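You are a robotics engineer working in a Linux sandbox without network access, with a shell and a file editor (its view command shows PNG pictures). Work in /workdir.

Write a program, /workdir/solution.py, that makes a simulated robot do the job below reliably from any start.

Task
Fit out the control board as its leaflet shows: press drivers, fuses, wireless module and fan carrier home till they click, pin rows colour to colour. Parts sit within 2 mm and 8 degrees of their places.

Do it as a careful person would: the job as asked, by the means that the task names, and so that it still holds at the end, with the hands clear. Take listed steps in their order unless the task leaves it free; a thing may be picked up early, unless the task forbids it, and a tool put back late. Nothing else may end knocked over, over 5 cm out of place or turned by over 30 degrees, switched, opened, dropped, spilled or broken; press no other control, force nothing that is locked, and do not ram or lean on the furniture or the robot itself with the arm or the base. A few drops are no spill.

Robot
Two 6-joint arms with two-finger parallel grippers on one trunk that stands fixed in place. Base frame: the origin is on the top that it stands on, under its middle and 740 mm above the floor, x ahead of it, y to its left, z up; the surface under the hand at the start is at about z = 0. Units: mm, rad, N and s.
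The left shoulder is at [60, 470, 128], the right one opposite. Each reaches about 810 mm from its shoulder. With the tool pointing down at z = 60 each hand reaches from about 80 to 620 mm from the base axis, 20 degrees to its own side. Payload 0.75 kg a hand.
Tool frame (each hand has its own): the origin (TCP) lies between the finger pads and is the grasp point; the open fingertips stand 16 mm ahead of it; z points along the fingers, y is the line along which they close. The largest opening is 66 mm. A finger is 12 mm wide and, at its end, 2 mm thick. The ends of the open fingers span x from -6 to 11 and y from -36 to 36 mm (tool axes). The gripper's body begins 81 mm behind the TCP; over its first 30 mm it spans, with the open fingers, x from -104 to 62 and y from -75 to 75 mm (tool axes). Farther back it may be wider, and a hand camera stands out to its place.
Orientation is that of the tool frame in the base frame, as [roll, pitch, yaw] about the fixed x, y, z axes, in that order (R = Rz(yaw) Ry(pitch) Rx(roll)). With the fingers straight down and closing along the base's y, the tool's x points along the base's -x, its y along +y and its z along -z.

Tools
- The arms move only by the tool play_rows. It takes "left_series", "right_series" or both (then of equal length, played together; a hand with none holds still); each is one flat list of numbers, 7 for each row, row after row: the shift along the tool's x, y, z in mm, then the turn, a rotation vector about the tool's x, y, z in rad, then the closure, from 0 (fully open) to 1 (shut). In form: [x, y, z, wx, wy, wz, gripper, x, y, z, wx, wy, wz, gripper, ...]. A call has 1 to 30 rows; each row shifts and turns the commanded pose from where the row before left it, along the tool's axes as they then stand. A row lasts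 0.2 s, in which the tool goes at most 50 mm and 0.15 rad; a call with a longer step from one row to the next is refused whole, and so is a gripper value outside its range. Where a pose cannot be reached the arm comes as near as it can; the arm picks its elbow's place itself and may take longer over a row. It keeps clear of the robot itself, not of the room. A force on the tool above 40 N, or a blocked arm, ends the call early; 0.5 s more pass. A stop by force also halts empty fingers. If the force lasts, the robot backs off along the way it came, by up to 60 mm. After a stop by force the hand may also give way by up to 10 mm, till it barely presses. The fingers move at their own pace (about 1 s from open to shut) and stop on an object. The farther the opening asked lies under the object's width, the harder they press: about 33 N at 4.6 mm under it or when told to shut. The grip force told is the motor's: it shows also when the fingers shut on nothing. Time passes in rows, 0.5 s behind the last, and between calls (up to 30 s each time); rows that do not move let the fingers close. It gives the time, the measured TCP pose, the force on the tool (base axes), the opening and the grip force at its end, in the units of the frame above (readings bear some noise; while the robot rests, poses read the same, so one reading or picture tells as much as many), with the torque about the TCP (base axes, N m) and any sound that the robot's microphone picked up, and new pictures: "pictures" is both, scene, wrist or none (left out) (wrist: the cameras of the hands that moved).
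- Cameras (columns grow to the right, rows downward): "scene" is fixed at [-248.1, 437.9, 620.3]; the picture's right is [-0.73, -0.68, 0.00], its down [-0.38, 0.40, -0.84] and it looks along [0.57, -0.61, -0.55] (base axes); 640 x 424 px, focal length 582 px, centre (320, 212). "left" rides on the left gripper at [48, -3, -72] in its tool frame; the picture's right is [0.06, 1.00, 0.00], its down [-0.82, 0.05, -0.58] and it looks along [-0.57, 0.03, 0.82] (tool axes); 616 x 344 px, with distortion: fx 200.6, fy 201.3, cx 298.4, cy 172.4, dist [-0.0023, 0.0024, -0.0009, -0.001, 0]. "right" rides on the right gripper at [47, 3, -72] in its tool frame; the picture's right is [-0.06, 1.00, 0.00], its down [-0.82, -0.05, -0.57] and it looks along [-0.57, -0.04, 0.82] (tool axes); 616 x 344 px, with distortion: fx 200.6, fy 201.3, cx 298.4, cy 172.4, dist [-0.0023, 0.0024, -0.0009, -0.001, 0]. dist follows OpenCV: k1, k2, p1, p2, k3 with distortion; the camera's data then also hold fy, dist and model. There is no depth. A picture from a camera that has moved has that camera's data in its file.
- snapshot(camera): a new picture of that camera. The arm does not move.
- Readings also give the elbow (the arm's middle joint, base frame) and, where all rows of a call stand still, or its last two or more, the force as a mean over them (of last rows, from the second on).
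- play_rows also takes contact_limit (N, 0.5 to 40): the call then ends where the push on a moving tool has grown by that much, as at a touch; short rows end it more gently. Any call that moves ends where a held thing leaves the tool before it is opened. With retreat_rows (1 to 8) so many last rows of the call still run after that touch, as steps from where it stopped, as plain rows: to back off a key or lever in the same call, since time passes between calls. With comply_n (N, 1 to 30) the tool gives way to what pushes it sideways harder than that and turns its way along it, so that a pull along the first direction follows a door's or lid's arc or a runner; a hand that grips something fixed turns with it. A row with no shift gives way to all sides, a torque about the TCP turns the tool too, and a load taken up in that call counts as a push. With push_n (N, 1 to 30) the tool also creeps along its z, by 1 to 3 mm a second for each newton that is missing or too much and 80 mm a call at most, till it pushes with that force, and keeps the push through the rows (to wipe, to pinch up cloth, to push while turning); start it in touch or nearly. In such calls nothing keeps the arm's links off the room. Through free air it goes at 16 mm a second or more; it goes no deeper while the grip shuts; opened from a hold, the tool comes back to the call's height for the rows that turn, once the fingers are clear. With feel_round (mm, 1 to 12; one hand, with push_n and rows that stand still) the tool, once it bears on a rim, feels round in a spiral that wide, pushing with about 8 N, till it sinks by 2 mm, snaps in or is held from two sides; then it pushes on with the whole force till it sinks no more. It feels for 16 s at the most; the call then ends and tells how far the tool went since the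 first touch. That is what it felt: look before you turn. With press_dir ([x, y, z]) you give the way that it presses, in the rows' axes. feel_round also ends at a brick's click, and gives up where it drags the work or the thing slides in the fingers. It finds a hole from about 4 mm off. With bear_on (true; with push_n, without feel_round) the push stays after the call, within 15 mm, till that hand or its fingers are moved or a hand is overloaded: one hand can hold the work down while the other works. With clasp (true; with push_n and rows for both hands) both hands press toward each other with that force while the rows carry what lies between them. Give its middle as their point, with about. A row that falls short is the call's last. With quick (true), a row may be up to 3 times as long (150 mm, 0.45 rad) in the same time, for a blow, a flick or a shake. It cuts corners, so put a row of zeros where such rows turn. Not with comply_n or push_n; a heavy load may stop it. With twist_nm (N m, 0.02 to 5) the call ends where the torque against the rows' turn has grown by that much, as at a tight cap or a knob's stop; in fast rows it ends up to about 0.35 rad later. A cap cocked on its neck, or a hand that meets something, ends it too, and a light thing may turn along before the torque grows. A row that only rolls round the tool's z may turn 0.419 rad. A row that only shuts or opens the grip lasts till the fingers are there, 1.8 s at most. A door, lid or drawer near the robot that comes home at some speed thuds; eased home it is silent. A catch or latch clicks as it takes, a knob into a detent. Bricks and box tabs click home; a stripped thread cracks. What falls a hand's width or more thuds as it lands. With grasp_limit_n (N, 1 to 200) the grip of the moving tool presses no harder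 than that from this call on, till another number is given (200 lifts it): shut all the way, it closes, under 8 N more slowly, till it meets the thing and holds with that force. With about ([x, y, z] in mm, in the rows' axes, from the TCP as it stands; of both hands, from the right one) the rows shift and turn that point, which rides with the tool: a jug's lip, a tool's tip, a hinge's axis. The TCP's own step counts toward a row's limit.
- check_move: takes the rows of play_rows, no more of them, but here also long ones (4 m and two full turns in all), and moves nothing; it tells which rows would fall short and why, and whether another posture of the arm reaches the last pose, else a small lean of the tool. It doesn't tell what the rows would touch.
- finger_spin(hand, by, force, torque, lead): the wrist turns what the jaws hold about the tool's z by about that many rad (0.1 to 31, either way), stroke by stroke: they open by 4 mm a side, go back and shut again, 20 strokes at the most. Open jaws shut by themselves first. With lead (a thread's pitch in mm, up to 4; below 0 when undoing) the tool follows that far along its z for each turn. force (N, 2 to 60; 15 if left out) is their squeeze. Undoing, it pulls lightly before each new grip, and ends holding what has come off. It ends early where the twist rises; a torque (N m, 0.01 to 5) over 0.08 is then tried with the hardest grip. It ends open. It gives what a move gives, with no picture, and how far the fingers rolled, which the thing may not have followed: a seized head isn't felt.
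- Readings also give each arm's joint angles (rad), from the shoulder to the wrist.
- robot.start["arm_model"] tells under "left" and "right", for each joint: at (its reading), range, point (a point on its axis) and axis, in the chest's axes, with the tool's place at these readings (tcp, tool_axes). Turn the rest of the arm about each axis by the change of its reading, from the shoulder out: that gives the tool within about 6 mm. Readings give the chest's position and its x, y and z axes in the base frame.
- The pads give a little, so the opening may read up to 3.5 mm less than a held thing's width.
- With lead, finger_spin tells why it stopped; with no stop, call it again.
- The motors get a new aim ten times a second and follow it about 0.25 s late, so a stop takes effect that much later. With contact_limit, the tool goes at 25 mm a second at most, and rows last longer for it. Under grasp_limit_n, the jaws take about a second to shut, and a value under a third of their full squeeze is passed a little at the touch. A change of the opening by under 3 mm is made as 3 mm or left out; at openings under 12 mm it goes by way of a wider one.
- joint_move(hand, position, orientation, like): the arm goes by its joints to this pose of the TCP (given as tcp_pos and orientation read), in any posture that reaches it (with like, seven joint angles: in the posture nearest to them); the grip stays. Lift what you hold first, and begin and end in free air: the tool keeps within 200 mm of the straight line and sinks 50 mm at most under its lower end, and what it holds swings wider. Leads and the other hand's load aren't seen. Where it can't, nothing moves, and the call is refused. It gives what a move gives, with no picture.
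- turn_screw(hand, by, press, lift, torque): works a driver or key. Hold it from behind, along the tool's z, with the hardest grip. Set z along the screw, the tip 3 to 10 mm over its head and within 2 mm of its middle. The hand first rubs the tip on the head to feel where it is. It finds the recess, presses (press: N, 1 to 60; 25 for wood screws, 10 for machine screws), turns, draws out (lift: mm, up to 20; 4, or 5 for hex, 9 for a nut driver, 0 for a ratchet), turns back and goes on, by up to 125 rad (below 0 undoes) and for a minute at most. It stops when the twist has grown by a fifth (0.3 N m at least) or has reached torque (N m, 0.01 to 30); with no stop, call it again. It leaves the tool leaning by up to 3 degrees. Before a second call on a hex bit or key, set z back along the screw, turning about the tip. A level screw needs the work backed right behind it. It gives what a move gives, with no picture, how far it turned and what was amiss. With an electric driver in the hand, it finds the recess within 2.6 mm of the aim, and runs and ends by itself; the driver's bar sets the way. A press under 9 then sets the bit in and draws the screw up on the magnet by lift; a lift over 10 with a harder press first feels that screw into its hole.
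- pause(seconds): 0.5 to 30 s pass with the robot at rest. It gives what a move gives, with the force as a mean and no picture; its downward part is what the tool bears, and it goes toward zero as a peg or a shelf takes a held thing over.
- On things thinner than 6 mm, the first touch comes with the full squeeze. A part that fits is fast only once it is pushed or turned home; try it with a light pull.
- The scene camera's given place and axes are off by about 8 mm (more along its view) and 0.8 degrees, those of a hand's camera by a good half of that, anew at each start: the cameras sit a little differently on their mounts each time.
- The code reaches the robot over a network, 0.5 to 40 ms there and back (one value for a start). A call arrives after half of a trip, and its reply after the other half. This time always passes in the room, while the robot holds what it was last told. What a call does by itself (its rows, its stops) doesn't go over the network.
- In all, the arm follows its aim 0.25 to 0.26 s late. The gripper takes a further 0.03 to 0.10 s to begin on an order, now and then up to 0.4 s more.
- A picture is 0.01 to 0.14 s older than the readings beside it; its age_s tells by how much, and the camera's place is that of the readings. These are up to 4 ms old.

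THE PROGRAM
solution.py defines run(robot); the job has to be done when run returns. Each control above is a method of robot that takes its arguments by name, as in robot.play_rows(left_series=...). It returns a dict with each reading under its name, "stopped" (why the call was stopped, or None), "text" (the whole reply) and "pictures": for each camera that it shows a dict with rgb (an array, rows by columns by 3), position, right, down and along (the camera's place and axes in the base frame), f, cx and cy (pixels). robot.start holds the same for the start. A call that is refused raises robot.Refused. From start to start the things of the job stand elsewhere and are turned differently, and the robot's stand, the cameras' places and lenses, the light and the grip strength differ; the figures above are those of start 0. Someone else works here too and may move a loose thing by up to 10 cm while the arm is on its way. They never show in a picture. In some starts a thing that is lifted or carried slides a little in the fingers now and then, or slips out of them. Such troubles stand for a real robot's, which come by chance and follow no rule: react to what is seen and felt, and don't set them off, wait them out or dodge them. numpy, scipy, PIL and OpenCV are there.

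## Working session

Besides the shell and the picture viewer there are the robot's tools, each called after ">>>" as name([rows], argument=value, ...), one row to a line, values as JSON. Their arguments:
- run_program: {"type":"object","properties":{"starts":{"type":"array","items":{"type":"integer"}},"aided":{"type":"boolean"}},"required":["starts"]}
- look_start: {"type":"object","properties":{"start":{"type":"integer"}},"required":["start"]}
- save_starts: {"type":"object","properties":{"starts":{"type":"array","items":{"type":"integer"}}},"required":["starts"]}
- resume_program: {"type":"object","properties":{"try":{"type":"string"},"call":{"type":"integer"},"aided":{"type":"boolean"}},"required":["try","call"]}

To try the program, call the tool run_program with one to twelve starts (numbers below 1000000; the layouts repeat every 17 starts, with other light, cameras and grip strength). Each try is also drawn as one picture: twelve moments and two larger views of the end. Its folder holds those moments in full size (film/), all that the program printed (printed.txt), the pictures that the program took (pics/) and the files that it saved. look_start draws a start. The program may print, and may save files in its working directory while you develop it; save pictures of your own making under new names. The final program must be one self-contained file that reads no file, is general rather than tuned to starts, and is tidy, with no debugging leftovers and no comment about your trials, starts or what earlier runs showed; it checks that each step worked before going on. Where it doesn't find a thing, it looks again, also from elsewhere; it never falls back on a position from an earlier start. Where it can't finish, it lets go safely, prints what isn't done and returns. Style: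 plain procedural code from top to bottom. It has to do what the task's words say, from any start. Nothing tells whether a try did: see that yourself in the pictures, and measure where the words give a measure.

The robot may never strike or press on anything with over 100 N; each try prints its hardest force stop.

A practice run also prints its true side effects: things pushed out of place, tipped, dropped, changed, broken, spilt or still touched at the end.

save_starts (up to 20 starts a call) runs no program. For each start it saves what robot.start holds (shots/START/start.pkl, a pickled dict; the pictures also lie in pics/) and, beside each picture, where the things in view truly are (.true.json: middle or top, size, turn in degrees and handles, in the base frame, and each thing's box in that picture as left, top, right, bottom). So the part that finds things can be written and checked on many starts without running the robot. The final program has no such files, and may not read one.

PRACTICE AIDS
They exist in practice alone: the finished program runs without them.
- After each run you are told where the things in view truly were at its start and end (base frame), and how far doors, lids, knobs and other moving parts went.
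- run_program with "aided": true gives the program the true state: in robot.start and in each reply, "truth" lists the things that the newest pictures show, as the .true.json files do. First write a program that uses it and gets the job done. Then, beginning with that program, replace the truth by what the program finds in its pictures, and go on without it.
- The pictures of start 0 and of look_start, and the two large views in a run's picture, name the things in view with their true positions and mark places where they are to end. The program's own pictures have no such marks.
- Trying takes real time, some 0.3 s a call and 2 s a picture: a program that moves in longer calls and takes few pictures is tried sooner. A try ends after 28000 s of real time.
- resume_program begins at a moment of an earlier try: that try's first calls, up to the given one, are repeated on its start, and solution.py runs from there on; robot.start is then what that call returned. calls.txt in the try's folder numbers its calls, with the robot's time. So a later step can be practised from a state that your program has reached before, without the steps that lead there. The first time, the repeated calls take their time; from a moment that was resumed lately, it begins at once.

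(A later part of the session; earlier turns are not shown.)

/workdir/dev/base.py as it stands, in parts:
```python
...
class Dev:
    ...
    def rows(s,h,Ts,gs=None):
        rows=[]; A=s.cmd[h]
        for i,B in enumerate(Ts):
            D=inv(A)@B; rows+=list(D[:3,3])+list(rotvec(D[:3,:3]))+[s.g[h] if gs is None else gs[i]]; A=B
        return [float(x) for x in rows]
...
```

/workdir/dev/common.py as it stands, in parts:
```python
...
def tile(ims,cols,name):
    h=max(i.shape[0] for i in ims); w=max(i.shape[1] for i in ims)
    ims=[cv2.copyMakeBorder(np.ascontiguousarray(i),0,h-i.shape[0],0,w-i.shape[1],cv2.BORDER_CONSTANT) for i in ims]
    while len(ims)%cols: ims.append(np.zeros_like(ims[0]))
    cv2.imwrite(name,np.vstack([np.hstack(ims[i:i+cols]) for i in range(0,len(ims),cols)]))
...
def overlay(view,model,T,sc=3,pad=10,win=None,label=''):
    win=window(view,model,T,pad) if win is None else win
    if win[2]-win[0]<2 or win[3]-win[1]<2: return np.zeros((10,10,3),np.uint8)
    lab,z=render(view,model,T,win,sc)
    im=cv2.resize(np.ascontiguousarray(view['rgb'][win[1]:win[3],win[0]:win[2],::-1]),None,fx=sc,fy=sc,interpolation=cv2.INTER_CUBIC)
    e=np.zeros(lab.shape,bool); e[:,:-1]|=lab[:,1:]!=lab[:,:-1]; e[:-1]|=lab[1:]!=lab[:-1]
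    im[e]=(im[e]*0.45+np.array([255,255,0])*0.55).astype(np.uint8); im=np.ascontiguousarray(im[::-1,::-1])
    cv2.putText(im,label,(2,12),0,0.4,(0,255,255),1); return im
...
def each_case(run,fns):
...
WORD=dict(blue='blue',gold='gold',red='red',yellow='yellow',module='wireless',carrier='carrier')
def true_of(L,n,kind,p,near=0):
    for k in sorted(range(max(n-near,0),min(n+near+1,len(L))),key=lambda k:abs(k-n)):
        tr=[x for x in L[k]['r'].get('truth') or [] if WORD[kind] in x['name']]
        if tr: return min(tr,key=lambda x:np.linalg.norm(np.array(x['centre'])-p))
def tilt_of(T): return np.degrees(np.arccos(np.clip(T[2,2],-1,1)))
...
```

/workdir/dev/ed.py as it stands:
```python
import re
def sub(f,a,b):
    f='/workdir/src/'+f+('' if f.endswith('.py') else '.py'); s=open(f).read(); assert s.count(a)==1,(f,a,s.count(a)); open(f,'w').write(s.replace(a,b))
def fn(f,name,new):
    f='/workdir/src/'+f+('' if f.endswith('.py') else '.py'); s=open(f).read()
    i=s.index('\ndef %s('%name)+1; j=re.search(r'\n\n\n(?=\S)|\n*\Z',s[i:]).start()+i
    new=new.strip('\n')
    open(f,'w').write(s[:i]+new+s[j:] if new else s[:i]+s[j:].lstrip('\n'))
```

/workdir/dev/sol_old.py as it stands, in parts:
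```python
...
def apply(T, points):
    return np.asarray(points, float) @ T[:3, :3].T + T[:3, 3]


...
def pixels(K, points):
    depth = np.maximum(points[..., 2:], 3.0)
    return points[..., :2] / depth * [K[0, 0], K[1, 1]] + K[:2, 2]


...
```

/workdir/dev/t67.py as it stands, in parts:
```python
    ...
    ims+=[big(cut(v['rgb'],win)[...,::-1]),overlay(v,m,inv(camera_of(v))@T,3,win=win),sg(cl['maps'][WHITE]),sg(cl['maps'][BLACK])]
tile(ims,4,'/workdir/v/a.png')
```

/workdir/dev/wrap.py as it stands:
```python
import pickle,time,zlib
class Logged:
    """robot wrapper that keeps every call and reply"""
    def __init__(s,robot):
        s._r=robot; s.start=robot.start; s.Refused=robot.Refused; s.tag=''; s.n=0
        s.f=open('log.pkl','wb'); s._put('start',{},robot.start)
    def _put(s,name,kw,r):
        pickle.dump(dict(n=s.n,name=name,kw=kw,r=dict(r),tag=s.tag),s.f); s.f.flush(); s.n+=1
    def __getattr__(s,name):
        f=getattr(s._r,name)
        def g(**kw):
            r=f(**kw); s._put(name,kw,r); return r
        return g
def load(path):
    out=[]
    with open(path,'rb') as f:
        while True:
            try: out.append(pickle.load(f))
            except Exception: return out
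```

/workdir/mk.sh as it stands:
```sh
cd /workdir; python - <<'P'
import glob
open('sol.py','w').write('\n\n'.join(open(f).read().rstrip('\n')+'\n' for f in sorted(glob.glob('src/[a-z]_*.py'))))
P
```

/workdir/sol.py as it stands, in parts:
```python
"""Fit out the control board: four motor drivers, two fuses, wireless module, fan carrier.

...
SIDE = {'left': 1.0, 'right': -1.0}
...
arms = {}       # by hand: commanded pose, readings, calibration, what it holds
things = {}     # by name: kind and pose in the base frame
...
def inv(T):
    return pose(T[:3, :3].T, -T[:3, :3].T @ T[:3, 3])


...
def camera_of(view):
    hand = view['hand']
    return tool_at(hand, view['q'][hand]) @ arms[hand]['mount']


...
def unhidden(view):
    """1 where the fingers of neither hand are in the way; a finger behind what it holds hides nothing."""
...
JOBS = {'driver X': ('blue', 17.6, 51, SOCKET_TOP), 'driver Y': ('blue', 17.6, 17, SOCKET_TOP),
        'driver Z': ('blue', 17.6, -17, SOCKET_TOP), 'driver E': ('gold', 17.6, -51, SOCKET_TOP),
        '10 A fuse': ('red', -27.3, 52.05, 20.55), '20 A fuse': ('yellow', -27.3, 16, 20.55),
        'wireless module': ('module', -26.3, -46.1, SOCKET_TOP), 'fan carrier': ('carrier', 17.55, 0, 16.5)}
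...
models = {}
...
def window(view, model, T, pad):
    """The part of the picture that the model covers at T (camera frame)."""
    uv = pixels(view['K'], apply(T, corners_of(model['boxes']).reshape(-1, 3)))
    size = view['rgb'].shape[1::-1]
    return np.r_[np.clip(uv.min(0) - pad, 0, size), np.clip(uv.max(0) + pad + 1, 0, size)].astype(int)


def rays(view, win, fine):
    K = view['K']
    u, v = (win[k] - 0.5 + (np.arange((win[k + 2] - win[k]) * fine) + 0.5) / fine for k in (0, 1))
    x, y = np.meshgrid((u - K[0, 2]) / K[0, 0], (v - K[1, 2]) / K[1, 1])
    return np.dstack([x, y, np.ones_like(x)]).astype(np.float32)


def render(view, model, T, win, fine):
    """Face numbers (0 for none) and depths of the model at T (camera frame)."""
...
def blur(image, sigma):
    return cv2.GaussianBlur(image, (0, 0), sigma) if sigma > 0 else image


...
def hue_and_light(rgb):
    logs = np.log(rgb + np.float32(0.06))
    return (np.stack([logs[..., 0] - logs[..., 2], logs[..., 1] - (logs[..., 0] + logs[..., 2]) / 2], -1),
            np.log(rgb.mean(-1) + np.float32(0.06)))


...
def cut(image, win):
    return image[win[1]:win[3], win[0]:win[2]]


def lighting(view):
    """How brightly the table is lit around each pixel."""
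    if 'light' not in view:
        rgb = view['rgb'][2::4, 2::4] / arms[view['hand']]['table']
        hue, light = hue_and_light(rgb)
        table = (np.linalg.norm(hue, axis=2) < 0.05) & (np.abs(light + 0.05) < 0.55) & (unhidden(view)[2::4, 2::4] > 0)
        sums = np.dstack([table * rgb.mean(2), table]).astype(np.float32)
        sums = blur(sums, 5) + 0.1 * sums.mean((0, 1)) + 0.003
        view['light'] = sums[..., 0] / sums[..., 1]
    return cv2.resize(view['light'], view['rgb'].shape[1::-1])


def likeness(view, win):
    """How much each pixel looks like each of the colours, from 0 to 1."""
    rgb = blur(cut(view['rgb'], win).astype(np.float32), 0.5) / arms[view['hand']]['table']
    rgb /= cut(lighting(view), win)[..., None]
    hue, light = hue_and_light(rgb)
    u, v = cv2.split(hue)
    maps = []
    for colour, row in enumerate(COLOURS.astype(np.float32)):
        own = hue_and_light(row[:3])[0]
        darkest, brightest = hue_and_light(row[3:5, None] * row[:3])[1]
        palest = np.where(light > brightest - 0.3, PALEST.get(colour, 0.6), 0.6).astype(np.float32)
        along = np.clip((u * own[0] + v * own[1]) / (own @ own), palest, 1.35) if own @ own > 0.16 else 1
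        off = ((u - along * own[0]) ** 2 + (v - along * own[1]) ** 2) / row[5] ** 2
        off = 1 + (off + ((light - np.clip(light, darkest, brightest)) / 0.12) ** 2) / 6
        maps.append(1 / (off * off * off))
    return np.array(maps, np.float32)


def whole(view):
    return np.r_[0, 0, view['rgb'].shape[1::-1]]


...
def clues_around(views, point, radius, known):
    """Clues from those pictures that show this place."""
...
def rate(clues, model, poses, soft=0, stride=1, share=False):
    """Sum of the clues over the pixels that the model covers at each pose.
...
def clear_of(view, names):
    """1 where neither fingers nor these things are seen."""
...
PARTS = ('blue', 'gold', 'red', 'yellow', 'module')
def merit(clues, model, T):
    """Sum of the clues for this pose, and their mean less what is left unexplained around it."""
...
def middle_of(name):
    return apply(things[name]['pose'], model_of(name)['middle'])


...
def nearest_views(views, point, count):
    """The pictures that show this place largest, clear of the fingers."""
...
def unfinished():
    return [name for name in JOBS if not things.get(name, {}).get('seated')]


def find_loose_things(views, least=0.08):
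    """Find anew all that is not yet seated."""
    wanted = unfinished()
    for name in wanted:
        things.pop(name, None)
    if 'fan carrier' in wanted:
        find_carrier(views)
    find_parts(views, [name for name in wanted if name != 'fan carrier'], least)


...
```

View /workdir/runs/032_start182/film.png

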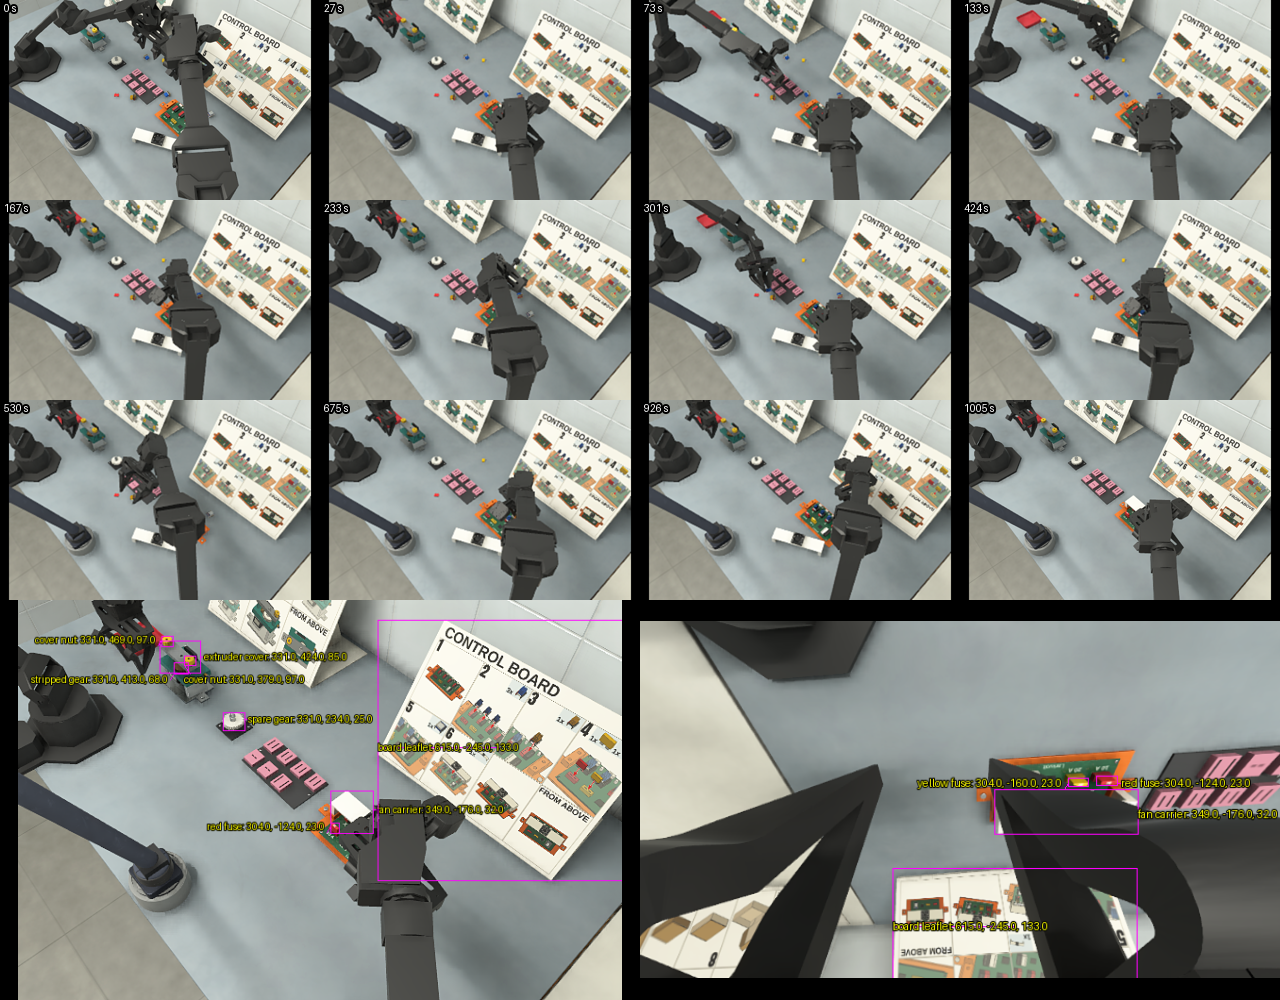

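```bash
cd /workdir/dev; cat > t72.py <<'EOF'
from common import *
run='032_start182'
for c,args,L in each_case(run,['find_loose_things']):
    views=args[0]; T=c['after'][1].get('fan carrier',{}).get('pose')
    if T is None: T=T0
    T0=T
    for n in unfinished(): things.pop(n,None)
    near=nearest_views(views,T[:3,3],3); m=models['carrier']
    ims=[]
    for v in near:
        cl=clues_around([v],T[:3,3],120,list(things)); print(c['n'],v['n'],v['hand'],np.round(merit(cl,m,T),2),rate(cl,m,T[None],share=True),arms[v['hand']]['table'])
        win=window(v,m,inv(camera_of(v))@T,15); like=likeness(v,win)
        im=overlay(v,m,inv(camera_of(v))@T,1,win=win); ims.append(im)
        ims.append(np.ascontiguousarray((np.dstack([like[TABLE],like[WHITE],like[STEEL]])*255).astype(np.uint8)[::-1,::-1]))
        face,_=render(v,m,inv(camera_of(v))@T,win,1); rgb=cut(v['rgb'],win); sel=(face==3)&(cut(unhidden(v),win)>0)
        print('   deck',np.median(rgb[sel],0),np.median(rgb[sel]/arms[v['hand']]['table']/cut(lighting(v),win)[sel][:,None],0))
    if c['n']<100: IM=ims
tile(IM,2,'/workdir/v/a.png')
EOF
python t72.py | head -30
```

```text
23 12 right [2057.66    0.23] (array([2057.66]), array([9101.38])) [159. 166. 160.]
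   deck [245. 241. 230.] [1.67 1.58 1.57]
23 16 right [-1052.21    -0.08] (array([-1052.21]), array([13664.99])) [159. 166. 160.]
   deck [255. 255. 254.] [1.08 1.03 1.07]
23 15 right [4881.27    0.3 ] (array([4881.27]), array([16107.98])) [159. 166. 160.]
   deck [255. 252. 237.] [1.81 1.71 1.66]
72 68 right [-602.78   -0.11] (array([-602.78]), array([5654.67])) [159. 166. 160.]
   deck [255. 255. 255.] [1.15 1.1  1.14]
72 70 right [-173.68   -0.02] (array([-173.68]), array([8922.51])) [159. 166. 160.]
   deck [255. 254. 246.] [1.23 1.18 1.19]
72 69 right [294.43   0.05] (array([294.43]), array([5948.49])) [159. 166. 160.]
   deck [255. 255. 246.] [1.23 1.18 1.18]
181 177 right [-384.51   -0.08] (array([-384.51]), array([5707.59])) [159. 166. 160.]
   deck [255. 255. 250.] [1.17 1.12 1.14]
181 179 right [244.74   0.03] (array([244.74]), array([8964.75])) [159. 166. 160.]
   deck [254. 253. 241.] [1.28 1.22 1.22]
181 178 right [107.35   0.02] (array([107.35]), array([5879.98])) [159. 166. 160.]
   deck [255. 255. 248.] [1.21 1.16 1.17]
197 185 left [978.62   0.16] (array([978.62]), array([6245.43])) [182. 194. 192.]
   deck [255. 255. 255.] [1.43 1.35 1.36]
197 195 right [5.08 0.  ] (array([5.08]), array([8908.53])) [159. 166. 160.]
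   deck [255. 254. 244.] [1.24 1.18 1.19]
197 194 right [-343.91   -0.06] (array([-343.91]), array([5869.6])) [159. 166. 160.]
   deck [255. 255. 255.] [1.17 1.12 1.16]
211 211 right [-36.5   -0.01] (array([-36.5]), array([3170.63])) [159. 166. 160.]
   deck [255. 255. 255.] [1.13 1.08 1.12]
211 209 right [1368.      0.17] (array([1368.]), array([8211.72])) [159. 166. 160.]
   deck [246. 243. 232.] [1.65 1.55 1.54]
211 208 right [151.02   0.02] (array([151.02]), array([6980.69])) [159. 166. 160.]
   deck [255. 255. 255.] [1.19 1.14 1.18]
```

View /workdir/v/a.png

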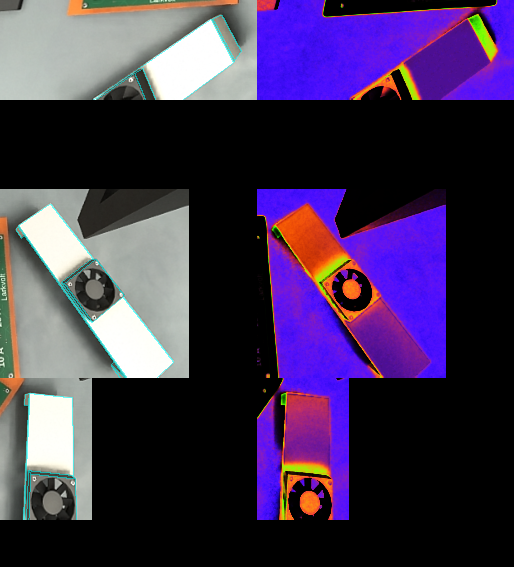

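```bash
cd /workdir/dev; cat > t73.py <<'EOF'
from common import *
import glob
part=int(sys.argv[1])
runs=sorted({p.split('/')[-2].split('_')[1]:p.split('/')[-2] for p in sorted(glob.glob('/workdir/runs/*/cases.pkl')) if int(p.split('/')[-2][:3]) not in (25,26,27,29,30)}.values())
for run in runs[part::2]:
  for c,args,L in each_case(run,['find_loose_things']):
    views=args[0]; things.update(c['after'][1]); out=[]
    for hand in SIDE:
        best=[]; sat=[]
        for v in views:
            if v['hand']!=hand: continue
            C=camera_of(v); d=rays(v,whole(v),1)@C[:3,:3].T; P=C[:3,3]+d*C[2,3]/np.maximum(-d[...,2:],1e-3)
            ok=(cv2.erode(clear_of(v,things),np.ones((9,9),np.uint8))>0)&(np.abs(P[...,0]-300)<200)&(np.abs(P[...,1]+150)<350)
            if ok.sum()>1000: best.append(np.percentile(v['rgb'][ok].min(1),98))
        out.append((arms[hand]['table'].round().astype(int).tolist(),int(max(best))))
    q=None
    if 'fan carrier' in things:
        T=things['fan carrier']['pose']; near=nearest_views(views,T[:3,3],3); q=merit(clues_around(near,T[:3,3],120,[n for n in things if n not in JOBS]),models['carrier'],T)[1].round(2)
    print(run,out,q,flush=True); break
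EOF
(python t73.py 0 & python t73.py 1; wait) 2>&1 | sort
```

```text
019_start0 [([125, 134, 132], 158), ([124, 135, 137], 153)] 0.79
019_start14 [([135, 138, 136], 211), ([140, 148, 147], 163)] 0.72
019_start16 [([160, 165, 176], 203), ([141, 152, 165], 167)] 0.56
019_start3 [([125, 131, 135], 156), ([128, 134, 139], 152)] 0.77
019_start6 [([141, 147, 154], 158), ([118, 127, 135], 156)] 0.76
019_start7 [([149, 155, 151], 185), ([135, 141, 137], 163)] 0.4
020_start1 [([144, 152, 161], 169), ([140, 149, 153], 167)] 0.71
020_start2 [([128, 135, 142], 158), ([148, 157, 164], 178)] 0.72
020_start4 [([147, 147, 141], 183), ([156, 159, 154], 202)] 0.34
020_start5 [([144, 153, 158], 176), ([130, 137, 141], 165)] 0.76
020_start8 [([120, 127, 132], 147), ([116, 116, 117], 145)] 0.77
020_start9 [([149, 160, 159], 176), ([156, 162, 159], 250)] None
021_start10 [([119, 133, 135], 146), ([117, 127, 128], 146)] 0.77
021_start11 [([125, 133, 139], 161), ([134, 139, 139], 169)] 0.79
021_start12 [([161, 173, 178], 195), ([145, 152, 153], 178)] 0.35
021_start13 [([122, 133, 135], 151), ([128, 136, 135], 159)] 0.75
021_start15 [([140, 147, 154], 201), ([142, 156, 164], 176)] 0.69
024_start19 [([117, 132, 140], 144), ([140, 146, 152], 156)] 0.74
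024_start22 [([157, 171, 173], 195), ([134, 144, 148], 164)] 0.53
024_start25 [([135, 136, 136], 158), ([136, 139, 139], 162)] 0.72
024_start26 [([140, 148, 155], 167), ([141, 150, 158], 171)] 0.68
024_start29 [([128, 136, 141], 151), ([107, 119, 125], 131)] 0.7
024_start32 [([151, 160, 161], 185), ([129, 140, 144], 157)] 0.77
028_start170 [([128, 135, 135], 151), ([130, 135, 135], 153)] 0.76
028_start171 [([134, 141, 142], 162), ([135, 147, 146], 167)] 0.48
028_start174 [([132, 134, 134], 152), ([122, 128, 133], 155)] 0.72
028_start175 [([152, 162, 164], 185), ([140, 151, 154], 172)] 0.67
031_start172 [([136, 141, 146], 168), ([131, 138, 144], 159)] 0.71
031_start173 [([107, 120, 130], 186), ([112, 121, 130], 135)] 0.77
031_start177 [([132, 142, 151], 167), ([119, 127, 135], 143)] 0.69
031_start178 [([138, 150, 165], 167), ([126, 136, 147], 146)] 0.77
031_start179 [([148, 163, 177], 176), ([144, 157, 169], 184)] 0.63
032_start176 [([137, 148, 155], 160), ([127, 138, 145], 157)] 0.76
032_start180 [([141, 154, 167], 168), ([129, 138, 149], 155)] 0.74
032_start181 [([110, 116, 118], 141), ([121, 124, 124], 168)] 0.77
032_start182 [([182, 194, 192], 220), ([159, 166, 160], 201)] 0.15
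032_start183 [([143, 150, 147], 174), ([143, 148, 143], 170)] 0.64
032_start184 [([125, 130, 129], 202), ([122, 125, 122], 150)] 0.76
```

```bash
cd /workdir/dev; cp ../sol.py sol_old.py; cat > e4.py <<'EOF'
from ed import *
sub('c_see','''        table = (np.linalg.norm(hue, axis=2) < 0.05) & (np.abs(light + 0.05) < 0.55) & (unhidden(view)[2::4, 2::4] > 0)
''','''        table = (np.linalg.norm(hue, axis=2) < 0.05) & (np.abs(light + 0.05) < 0.55) & (unhidden(view)[2::4, 2::4] > 0)
        table &= view['rgb'][2::4, 2::4].max(2) < 245
''')
sub('c_see','''    """How much each pixel looks like each of the colours, from 0 to 1."""
    rgb = blur(cut(view['rgb'], win).astype(np.float32), 0.5) / arms[view['hand']]['table']
    rgb /= cut(lighting(view), win)[..., None]
    hue, light = hue_and_light(rgb)
''','''    """How much each pixel looks like each of the colours, from 0 to 1; overexposed, it may be white or steel."""
    rgb = blur(cut(view['rgb'], win).astype(np.float32), 0.5)
    glaring = np.clip((rgb.min(2) - 215) / 20, 0, 1) * np.clip((rgb.max(2) - 240) / 10, 0, 1)
    hue, light = hue_and_light(rgb / arms[view['hand']]['table'] / cut(lighting(view), win)[..., None])
''')
sub('c_see','''        maps.append(1 / (off * off * off))
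''','''        maps.append(np.maximum(1 / (off * off * off), glaring * (colour in (WHITE, STEEL))))
''')
EOF
python e4.py; sh ../mk.sh
cat > t74.py <<'EOF'
# survey regression: all find_loose_things cases, judged by the truth
from common import *
import glob,io,contextlib
part=int(sys.argv[1]); tag=sys.argv[2]; only=sys.argv[3:] 
runs=sorted({p.split('/')[-2].split('_')[1]:p.split('/')[-2] for p in sorted(glob.glob('/workdir/runs/*/cases.pkl')) if int(p.split('/')[-2][:3]) not in (25,26,27,29,30,22)}.values())
if only: runs=[r for r in runs if any(o in r for o in only)]
for run in runs[part::2]:
  for k,(c,args,L) in enumerate(each_case(run,['find_loose_things'])):
    if k>0 and not only: break
    buf=io.StringIO()
    with contextlib.redirect_stdout(buf): find_loose_things(*args,**c['kw'])
    bad=[]
    for n in unfinished():
        if n not in things: bad.append(n+' missing'); continue
        t=true_of(L,c['n'],JOBS[n][0],middle_of(n),0)
        cand=[x for j in range(max(c['n']-12,0),c['n']+1) for x in L[j]['r'].get('truth') or [] if WORD[JOBS[n][0]] in x['name']]
        d=min([np.linalg.norm(np.array(x['centre'])-middle_of(n)) for x in cand] or [999])
        if d>9: bad.append('%s off %.0f'%(n,d))
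    cq=[l.split()[-1] for l in buf.getvalue().split('\n') if 'carrier' in l]
    print(run,c['n'],cq,bad,flush=True)
EOF
(python t74.py 0 a & python t74.py 1 a; wait) 2>&1 | sort
```

```text
019_start0 22 ['0.8', '-1.52', '-1.45', '-0.23', '-1.62'] []
019_start14 23 ['0.73', '-1.46', '0.7', '-0.17', '-1.59'] []
019_start16 21 ['0.57', '-1.38', '-0.22', '-1.7', '0.11'] []
019_start3 22 ['0.77', '-1.44', '-1.61', '-0.18', '-1.7'] ['driver E off 9']
019_start6 22 ['0.76', '-1.31', '-0.22', '-1.44', '-1.4'] []
019_start7 22 ['0.58', '0.56', '-0.56', '-1.52', '-0.14'] []
020_start1 22 ['0.7', '-1.53', '-0.42', '0.74', '-1.65'] []
020_start2 22 ['0.76', '-0.94', '-1.55', '-0.76', '0.31'] []
020_start4 22 ['0.51', '-1.36', '-1.46', '-1.26', '-0.4'] []
020_start5 22 ['0.77', '0.69', '-0.17', '-0.98', '-1.3'] []
020_start8 22 ['0.77', '-1.66', '-1.3', '-1.55', '-0.46'] ['driver Y off 9', '10 A fuse off 9', '20 A fuse off 11', 'wireless module off 10', 'fan carrier off 12']
020_start9 22 ['-1.5', '-0.16', '0.52', '-0.32', '-1.69'] ['wireless module off 378']
021_start10 22 ['0.77', '-1.48', '-0.23', '-0.2', '-1.52'] []
021_start11 22 ['0.8', '-1.4', '-0.88', '-1.38', '-0.06'] ['driver Y off 9', 'driver Z off 10', 'driver E off 13', '10 A fuse off 12', '20 A fuse off 14', 'fan carrier off 10']
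021_start12 23 ['0.57', '0.09', '-0.43', '-1.73', '-1.46'] []
021_start13 22 ['0.76', '-1.3', '-1.47', '-0.81', '0.4'] []
021_start15 22 ['0.72', '-1.34', '-1.44', '-0.15', '0.55'] []
024_start19 22 ['0.78', '-1.34', '-1.26', '0.68', '-1.45'] []
024_start22 22 ['0.53', '-1.53', '0.12', '-0.19', '-1.66'] []
024_start25 22 ['0.72', '-1.42', '-0.2', '-1.22', '0.68'] ['10 A fuse off 9', '20 A fuse off 11', 'wireless module off 10', 'fan carrier off 12']
024_start26 22 ['-1.56', '-1.39', '0.68', '-0.11', '-1.66'] []
024_start29 22 ['0.7', '-1.34', '-1.24', '-0.26', '-0.35'] []
024_start32 22 ['0.77', '-1.32', '-1.44', '-1.48', '0.57'] []
028_start170 22 ['0.76', '-1.57', '-1.38', '-0.46', '-1.66'] []
028_start171 22 ['0.57', '-1.65', '-0.16', '0.14', '-0.15'] []
028_start174 22 ['0.72', '-0.3', '-1.54', '-1.33', '-0.49'] []
028_start175 22 ['0.67', '0.16', '0.61', '-0.42', '-1.52'] []
031_start172 23 ['0.71', '-1.41', '-1.02', '-0.17', '-1.68'] []
031_start173 23 ['0.79', '0.68', '-1.57', '-0.18', '-1.66'] ['driver E off 10']
031_start177 23 ['0.75', '0.74', '-1.53', '-0.28', '-0.17'] []
031_start178 23 ['0.77', '-1.54', '-0.25', '0.73', '-0.28'] ['driver Y off 9', '10 A fuse off 10', '20 A fuse off 11', 'wireless module off 10', 'fan carrier off 13']
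031_start179 23 ['0.63', '-1.23', '-0.24', '-1.68', '-0.11'] []
032_start176 23 ['0.76', '-1.42', '-0.84', '0.02', '-0.2'] []
032_start180 23 ['0.75', '-0.22', '0.3', '-0.21', '-0.76'] []
032_start181 23 ['0.77', '-0.72', '-1.29', '-0.2', '-1.49'] ['driver X off 9', 'driver E off 12', '10 A fuse off 11', '20 A fuse off 13', 'fan carrier off 10']
032_start182 23 ['0.61', '-1.48', '-1.34', '-0.22', '-0.24'] []
032_start183 23 ['0.64', '-1.36', '0.54', '-0.53', '-1.66'] []
032_start184 23 ['0.76', '-0.53', '-0.16', '0.56', '-0.3'] []
```

```bash
cd /workdir/dev; cat > t75.py <<'EOF'
from common import *
import sol_old
run=sys.argv[1]; name=sys.argv[2]
for c,args,L in each_case(run,['find_loose_things']):
    views=args[0]; print('was',c['after'][1].get(name,{}).get('pose',np.eye(4))[:3,3])
    old=sol.locate
    def loc(views,clues,kind,*a):
        r=old(views,clues,kind,*a)
        if r[1][1]>-0.1: print('  ',kind,r[0][:3,3].round(),np.round(r[1],2))
        return r
    sol.locate=loc
    find_loose_things(views); kind=JOBS[name][0]; m=models[kind]
    print(middle_of(name),true_of(L,c['n'],kind,middle_of(name),12))
    t=np.array(true_of(L,c['n'],kind,middle_of(name),12)['centre'],float)
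    ims=[]
    for p in (middle_of(name),t):
      for v in nearest_views(views,p,3):
        uv=pixels(v['K'],apply(inv(camera_of(v)),p)).astype(int); win=np.clip(np.r_[uv-45,uv+45],0,[616,344,616,344])
        ims.append(overlay(v,m,inv(camera_of(v))@things[name]['pose'],3,win=win))
    tile(ims,3,'/workdir/v/a.png'); break
EOF
python t75.py 020_start9 'wireless module'
```

```text
was [ 293.9  -376.63    6.21]
   fan -0.75 3210
   carrier [330. 352.] 0.39 -1.5
   fan 0.02 6382
   carrier [328. 238.] 0.35 -0.16
   fan 0.49 4519
   carrier [ 226. -327.] 0.34 0.52
   fan 0.57 98
   carrier [ 94. 382.] 0.28 -0.32
   fan -0.85 2853
   carrier [ 153. -182.] 0.22 -1.69
   red [118.  76.   2.] [234.01   0.29]
   yellow [224.  23.   3.] [543.75   0.47]
   gold [300.  22.  14.] [1451.82    0.43]
   yellow [300.  11.   7.] [723.05   0.29]
   blue [190. -97.   8.] [552.22   0.33]
   blue [423. 210.   9.] [663.38   0.41]
   gold [423. 210.   9.] [180.56   0.11]
   blue [171.  18.   8.] [1515.38    0.46]
   gold [171.  18.   8.] [836.42   0.25]
   module [479.  88.   6.] [176.23   0.17]
   module [550. 674.  16.] [10.38  0.15]
   blue [549. 672.  13.] [3.49 0.06]
   module [309. 428.   4.] [197.2    0.19]
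[308.76 428.1    5.29] {'name': 'wireless module', 'centre': [474.0, 88.0, 7.0], 'size': [20.0, 25.0, 14.0], 'yaw': 94.0, 'tilt': 0, 'foot_top_z': [0.0, 15.0]}
```

View /workdir/v/a.png

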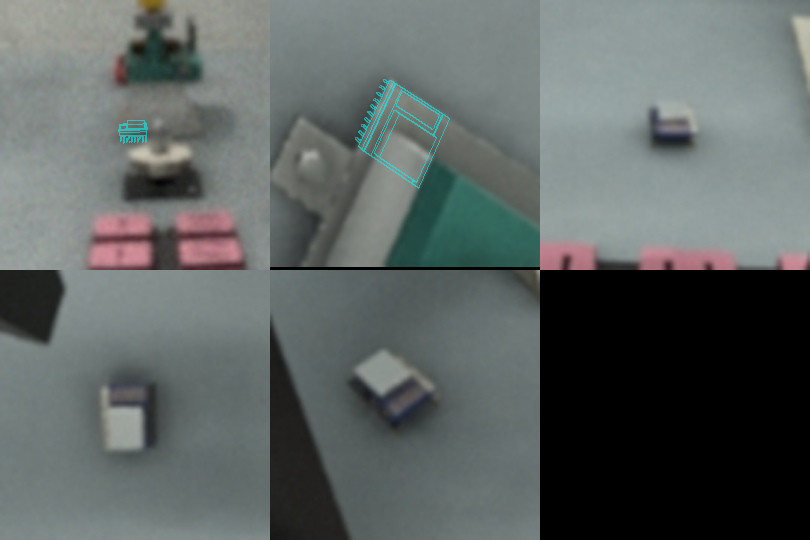

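```bash
cd /workdir/dev; cat > t76.py <<'EOF'
from common import *
import glob,io,contextlib
part=int(sys.argv[1]); rows=[]
runs=sorted({p.split('/')[-2].split('_')[1]:p.split('/')[-2] for p in sorted(glob.glob('/workdir/runs/*/cases.pkl')) if int(p.split('/')[-2][:3]) not in (25,26,27,29,30,22)}.values())
old=sol.locate
for run in runs[part::2]:
  for k,(c,args,L) in enumerate(each_case(run,['find_loose_things'])):
    if k>1 or 'wireless module' not in unfinished(): break
    def loc(views,clues,kind,*a):
        T,q=old(views,clues,kind,*a); m=models[kind]; p=apply(T,m['middle'])
        cand=[x for j in range(max(c['n']-12,0),c['n']+1) for x in L[j]['r'].get('truth') or [] if 'centre' in x]
        x=min(cand,key=lambda x:np.linalg.norm(np.array(x['centre'])-p)); d=np.linalg.norm(np.array(x['centre'])-p)
        per={}
        for col in set(m['colours']):
            s=m['colours']==col; mm=dict(m,points=m['points'][s],normals=m['normals'][s],colours=m['colours'][s],seen=m['seen'][:,s])
            t,n=rate(clues,mm,T[None],share=True); per[int(col)]=(t[0],n[0])
        rows.append(dict(run=run,n=c['n'],kind=kind,p=p,q=q,name=x['name'],d=d,per=per,tilt=tilt_of(T),ext='extruder' in things)); return T,q
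    sol.locate=loc
    with contextlib.redirect_stdout(io.StringIO()): find_loose_things(*args,**c['kw'])
pickle.dump(rows,open(f'cand{part}.pkl','wb'))
EOF
(python t76.py 0 & python t76.py 1; wait) 2>&1 | tail -5
cat > t77.py <<'EOF'
from common import *
R=pickle.load(open('cand0.pkl','rb'))+pickle.load(open('cand1.pkl','rb'))
for kind in PARTS:
    S=[r for r in R if r['kind']==kind]
    T=[r for r in S if WORD[kind] in r['name'] and r['d']<20]; F=[r for r in S if r['d']>=20 and r['q'][1]>0.05]
    print(kind,len(T),'true q',np.percentile([r['q'][1] for r in T],[0,5,25,50]).round(2),'tot',np.percentile([r['q'][0] for r in T],[0,5,25,50]).round(),'false',len(F))
    for r in sorted(T,key=lambda r:r['q'][1])[:12 if kind=='module' else 3]+[None]+sorted(F,key=lambda r:-r['q'][0]*r['q'][1])[:14 if kind=='module' else 4]:
        if r is None: print('   --'); continue
        print('   ',r['run'],r['n'],r['p'].round(),np.round(r['q'],2),int(r['tilt']),r['ext'],{k:(round(t/(n+5),2),int(n)) for k,(t,n) in r['per'].items() if k in(NAVY,STEEL,BLUE,GOLD,RED,YELLOW)})
EOF
python t77.py | sed 's/np.float64//g'
```

```text
blue 126 true q [0.33 0.37 0.42 0.5 ] tot [226. 410. 636. 953.] false 23
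    020_start9 22 [195. -97.   7.] [552.22   0.33] 101 False {3: ((-0.04), 15), 8: ((0.64), 864)}
    020_start4 67 [ 298. -242.   10.] [226.18   0.33] 102 False {3: ((0.0), 29), 8: ((0.45), 359)}
    020_start4 22 [219. 123.   8.] [585.06   0.35] 100 False {3: ((0.36), 147), 8: ((0.54), 477)}
   --
    024_start19 22 [ 399. -524.   12.] [183.13   0.25] 117 False {3: ((-0.26), 40), 8: ((-0.3), 6)}
    020_start5 22 [ 265. -564.    9.] [283.17   0.1 ] 101 True {3: ((-0.27), 50), 8: ((-0.3), 69)}
    021_start13 250 [538. 273.  13.] [153.45   0.18] 142 False {3: ((-0.38), 82), 8: ((-0.39), 13)}
    032_start184 23 [ 344. -626.   13.] [137.98   0.17] 128 True {3: ((-0.26), 31), 8: ((-0.5), 7)}
gold 44 true q [0.2  0.25 0.39 0.48] tot [177. 367. 511. 807.] false 7
    032_start182 72 [264.  35.   8.] [176.62   0.2 ] 100 True {9: ((0.16), 386), 3: ((-0.18), 43)}
    032_start184 23 [285. -38.  16.] [374.15   0.23] 0 True {9: ((0.42), 1031), 3: ((0.6), 47)}
    019_start14 23 [285. -39.  16.] [450.95   0.24] 0 True {9: ((0.41), 1153), 3: ((0.6), 79)}
   --
    032_start176 23 [141. 425.  12.] [228.98   0.27] 132 True {9: ((-0.16), 14), 3: ((-0.08), 39)}
    020_start4 67 [ 200. -299.   14.] [169.    0.2] 155 False {9: ((-0.55), 14), 3: ((-0.46), 71)}
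    024_start26 22 [  94. -377.   10.] [285.71   0.1 ] 101 False {9: ((-0.32), 153), 3: ((-0.29), 71)}
    028_start175 22 [139. 426.  10.] [165.55   0.14] 102 True {9: ((-0.29), 44), 3: ((-0.27), 34)}
red 47 true q [0.29 0.36 0.61 0.68] tot [234. 343. 489. 829.] false 4
    020_start9 22 [121.  75.   2.] [234.01   0.29] 89 False {11: ((0.22), 123), 3: ((0.31), 662)}
    032_start180 23 [236. -52.   3.] [566.74   0.34] 89 True {11: ((0.34), 329), 3: ((0.34), 1315)}
    032_start182 23 [224.  94.   3.] [464.61   0.35] 89 True {11: ((0.43), 288), 3: ((0.34), 991)}
   --
    020_start2 22 [304. 452.   1.] [48.34  0.19] 90 False {11: ((0.53), 104), 3: ((-0.26), 35)}
    019_start0 22 [238. 611.  11.] [8.53 0.18] 50 True {11: ((-0.01), 1), 3: ((0.39), 17)}
    021_start13 22 [298. 428.   1.] [10.74  0.06] 90 False {11: ((0.52), 57), 3: ((-0.48), 40)}
    019_start0 22 [238. 668.  11.] [3.67 0.08] 59 True {11: ((-0.1), 0), 3: ((0.21), 15)}
yellow 51 true q [0.02 0.33 0.51 0.58] tot [ 43. 256. 391. 639.] false 1
    019_start3 213 [302. -69.   9.] [42.73  0.02] 179 True {11: ((-0.13), 89), 6: ((0.17), 317)}
    031_start173 70 [301. -69.   9.] [51.39  0.05] 179 True {11: ((-0.14), 81), 6: ((0.22), 289)}
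    031_start173 23 [302. -70.   9.] [288.46   0.32] 179 True {11: ((-0.27), 209), 6: ((0.52), 659)}
   --
    032_start181 23 [447. 119.   3.] [208.42   0.1 ] 90 True {11: ((-0.19), 159), 6: ((0.33), 716)}
module 56 true q [0.17 0.19 0.28 0.33] tot [176. 232. 344. 479.] false 47
    020_start9 22 [479.  88.   7.] [176.23   0.17] 0 False {10: ((0.03), 163), 11: ((0.29), 580)}
    020_start9 250 [478.  87.   8.] [247.99   0.18] 4 False {10: ((-0.14), 195), 11: ((0.29), 776)}
    031_start179 202 [479.  89.   8.] [258.59   0.19] 4 True {10: ((0.02), 187), 11: ((0.3), 781)}
    021_start12 360 [221.  -1.   7.] [232.8   0.2] 0 True {10: ((-0.17), 175), 11: ((0.39), 673)}
    032_start182 72 [ 437. -225.    7.] [210.3    0.21] 0 True {10: ((0.14), 160), 11: ((0.25), 533)}
    024_start26 22 [480.  88.   7.] [228.68   0.22] 0 False {10: ((0.15), 165), 11: ((0.31), 585)}
    031_start179 23 [479.  89.   7.] [393.83   0.22] 0 True {10: ((0.23), 227), 11: ((0.29), 845)}
    021_start15 128 [ 420. -169.    7.] [347.44   0.23] 0 False {10: ((-0.02), 234), 11: ((0.39), 849)}
    020_start5 223 [389. 213.   8.] [296.49   0.25] 0 True {10: ((0.05), 173), 11: ((0.39), 660)}
    020_start5 223 [389. 213.   8.] [305.01   0.26] 0 True {10: ((-0.03), 172), 11: ((0.38), 693)}
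    021_start12 23 [ 436. -225.    8.] [327.11   0.26] 0 True {10: ((0.14), 191), 11: ((0.34), 696)}
    019_start3 213 [327.  10.  11.] [345.48   0.27] 15 True {10: ((0.11), 206), 11: ((0.38), 719)}
   --
    021_start11 22 [315. 422.   6.] [199.92   0.24] 0 False {10: ((-0.37), 118), 11: ((0.67), 440)}
    020_start9 22 [309. 428.   5.] [197.2    0.19] 0 False {10: ((-0.37), 97), 11: ((0.67), 371)}
    020_start8 22 [299. 425.   6.] [191.88   0.16] 0 False {10: ((-0.38), 103), 11: ((0.61), 399)}
    024_start19 22 [302. 461.   9.] [139.84   0.21] 87 False {10: ((-0.01), 60), 11: ((0.55), 244)}
    020_start2 22 [299. 428.   6.] [158.84   0.18] 0 False {10: ((-0.4), 124), 11: ((0.58), 480)}
    024_start26 22 [307. 429.   5.] [152.13   0.16] 0 False {10: ((-0.38), 105), 11: ((0.62), 393)}
    024_start19 22 [302. 425.   6.] [170.07   0.14] 0 False {10: ((-0.4), 106), 11: ((0.65), 407)}
    020_start2 22 [301. 445.   8.] [125.65   0.18] 88 False {10: ((-0.41), 67), 11: ((0.52), 346)}
    024_start19 22 [330. 415.   9.] [178.34   0.12] 87 False {10: ((-0.4), 68), 11: ((0.6), 384)}
    031_start179 23 [ 204. -530.    6.] [270.58   0.08] 0 True {10: ((-0.3), 131), 11: ((0.37), 488)}
    028_start174 22 [299. 427.   5.] [176.06   0.12] 0 False {10: ((-0.38), 112), 11: ((0.57), 430)}
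    021_start13 22 [342. 323.   9.] [224.21   0.09] 0 False {10: ((-0.31), 115), 11: ((0.34), 284)}
    024_start25 22 [302. 423.   6.] [156.28   0.11] 0 False {10: ((-0.38), 96), 11: ((0.62), 371)}
    024_start32 22 [329. 415.   6.] [143.93   0.11] 0 False {10: ((-0.43), 89), 11: ((0.55), 345)}
```

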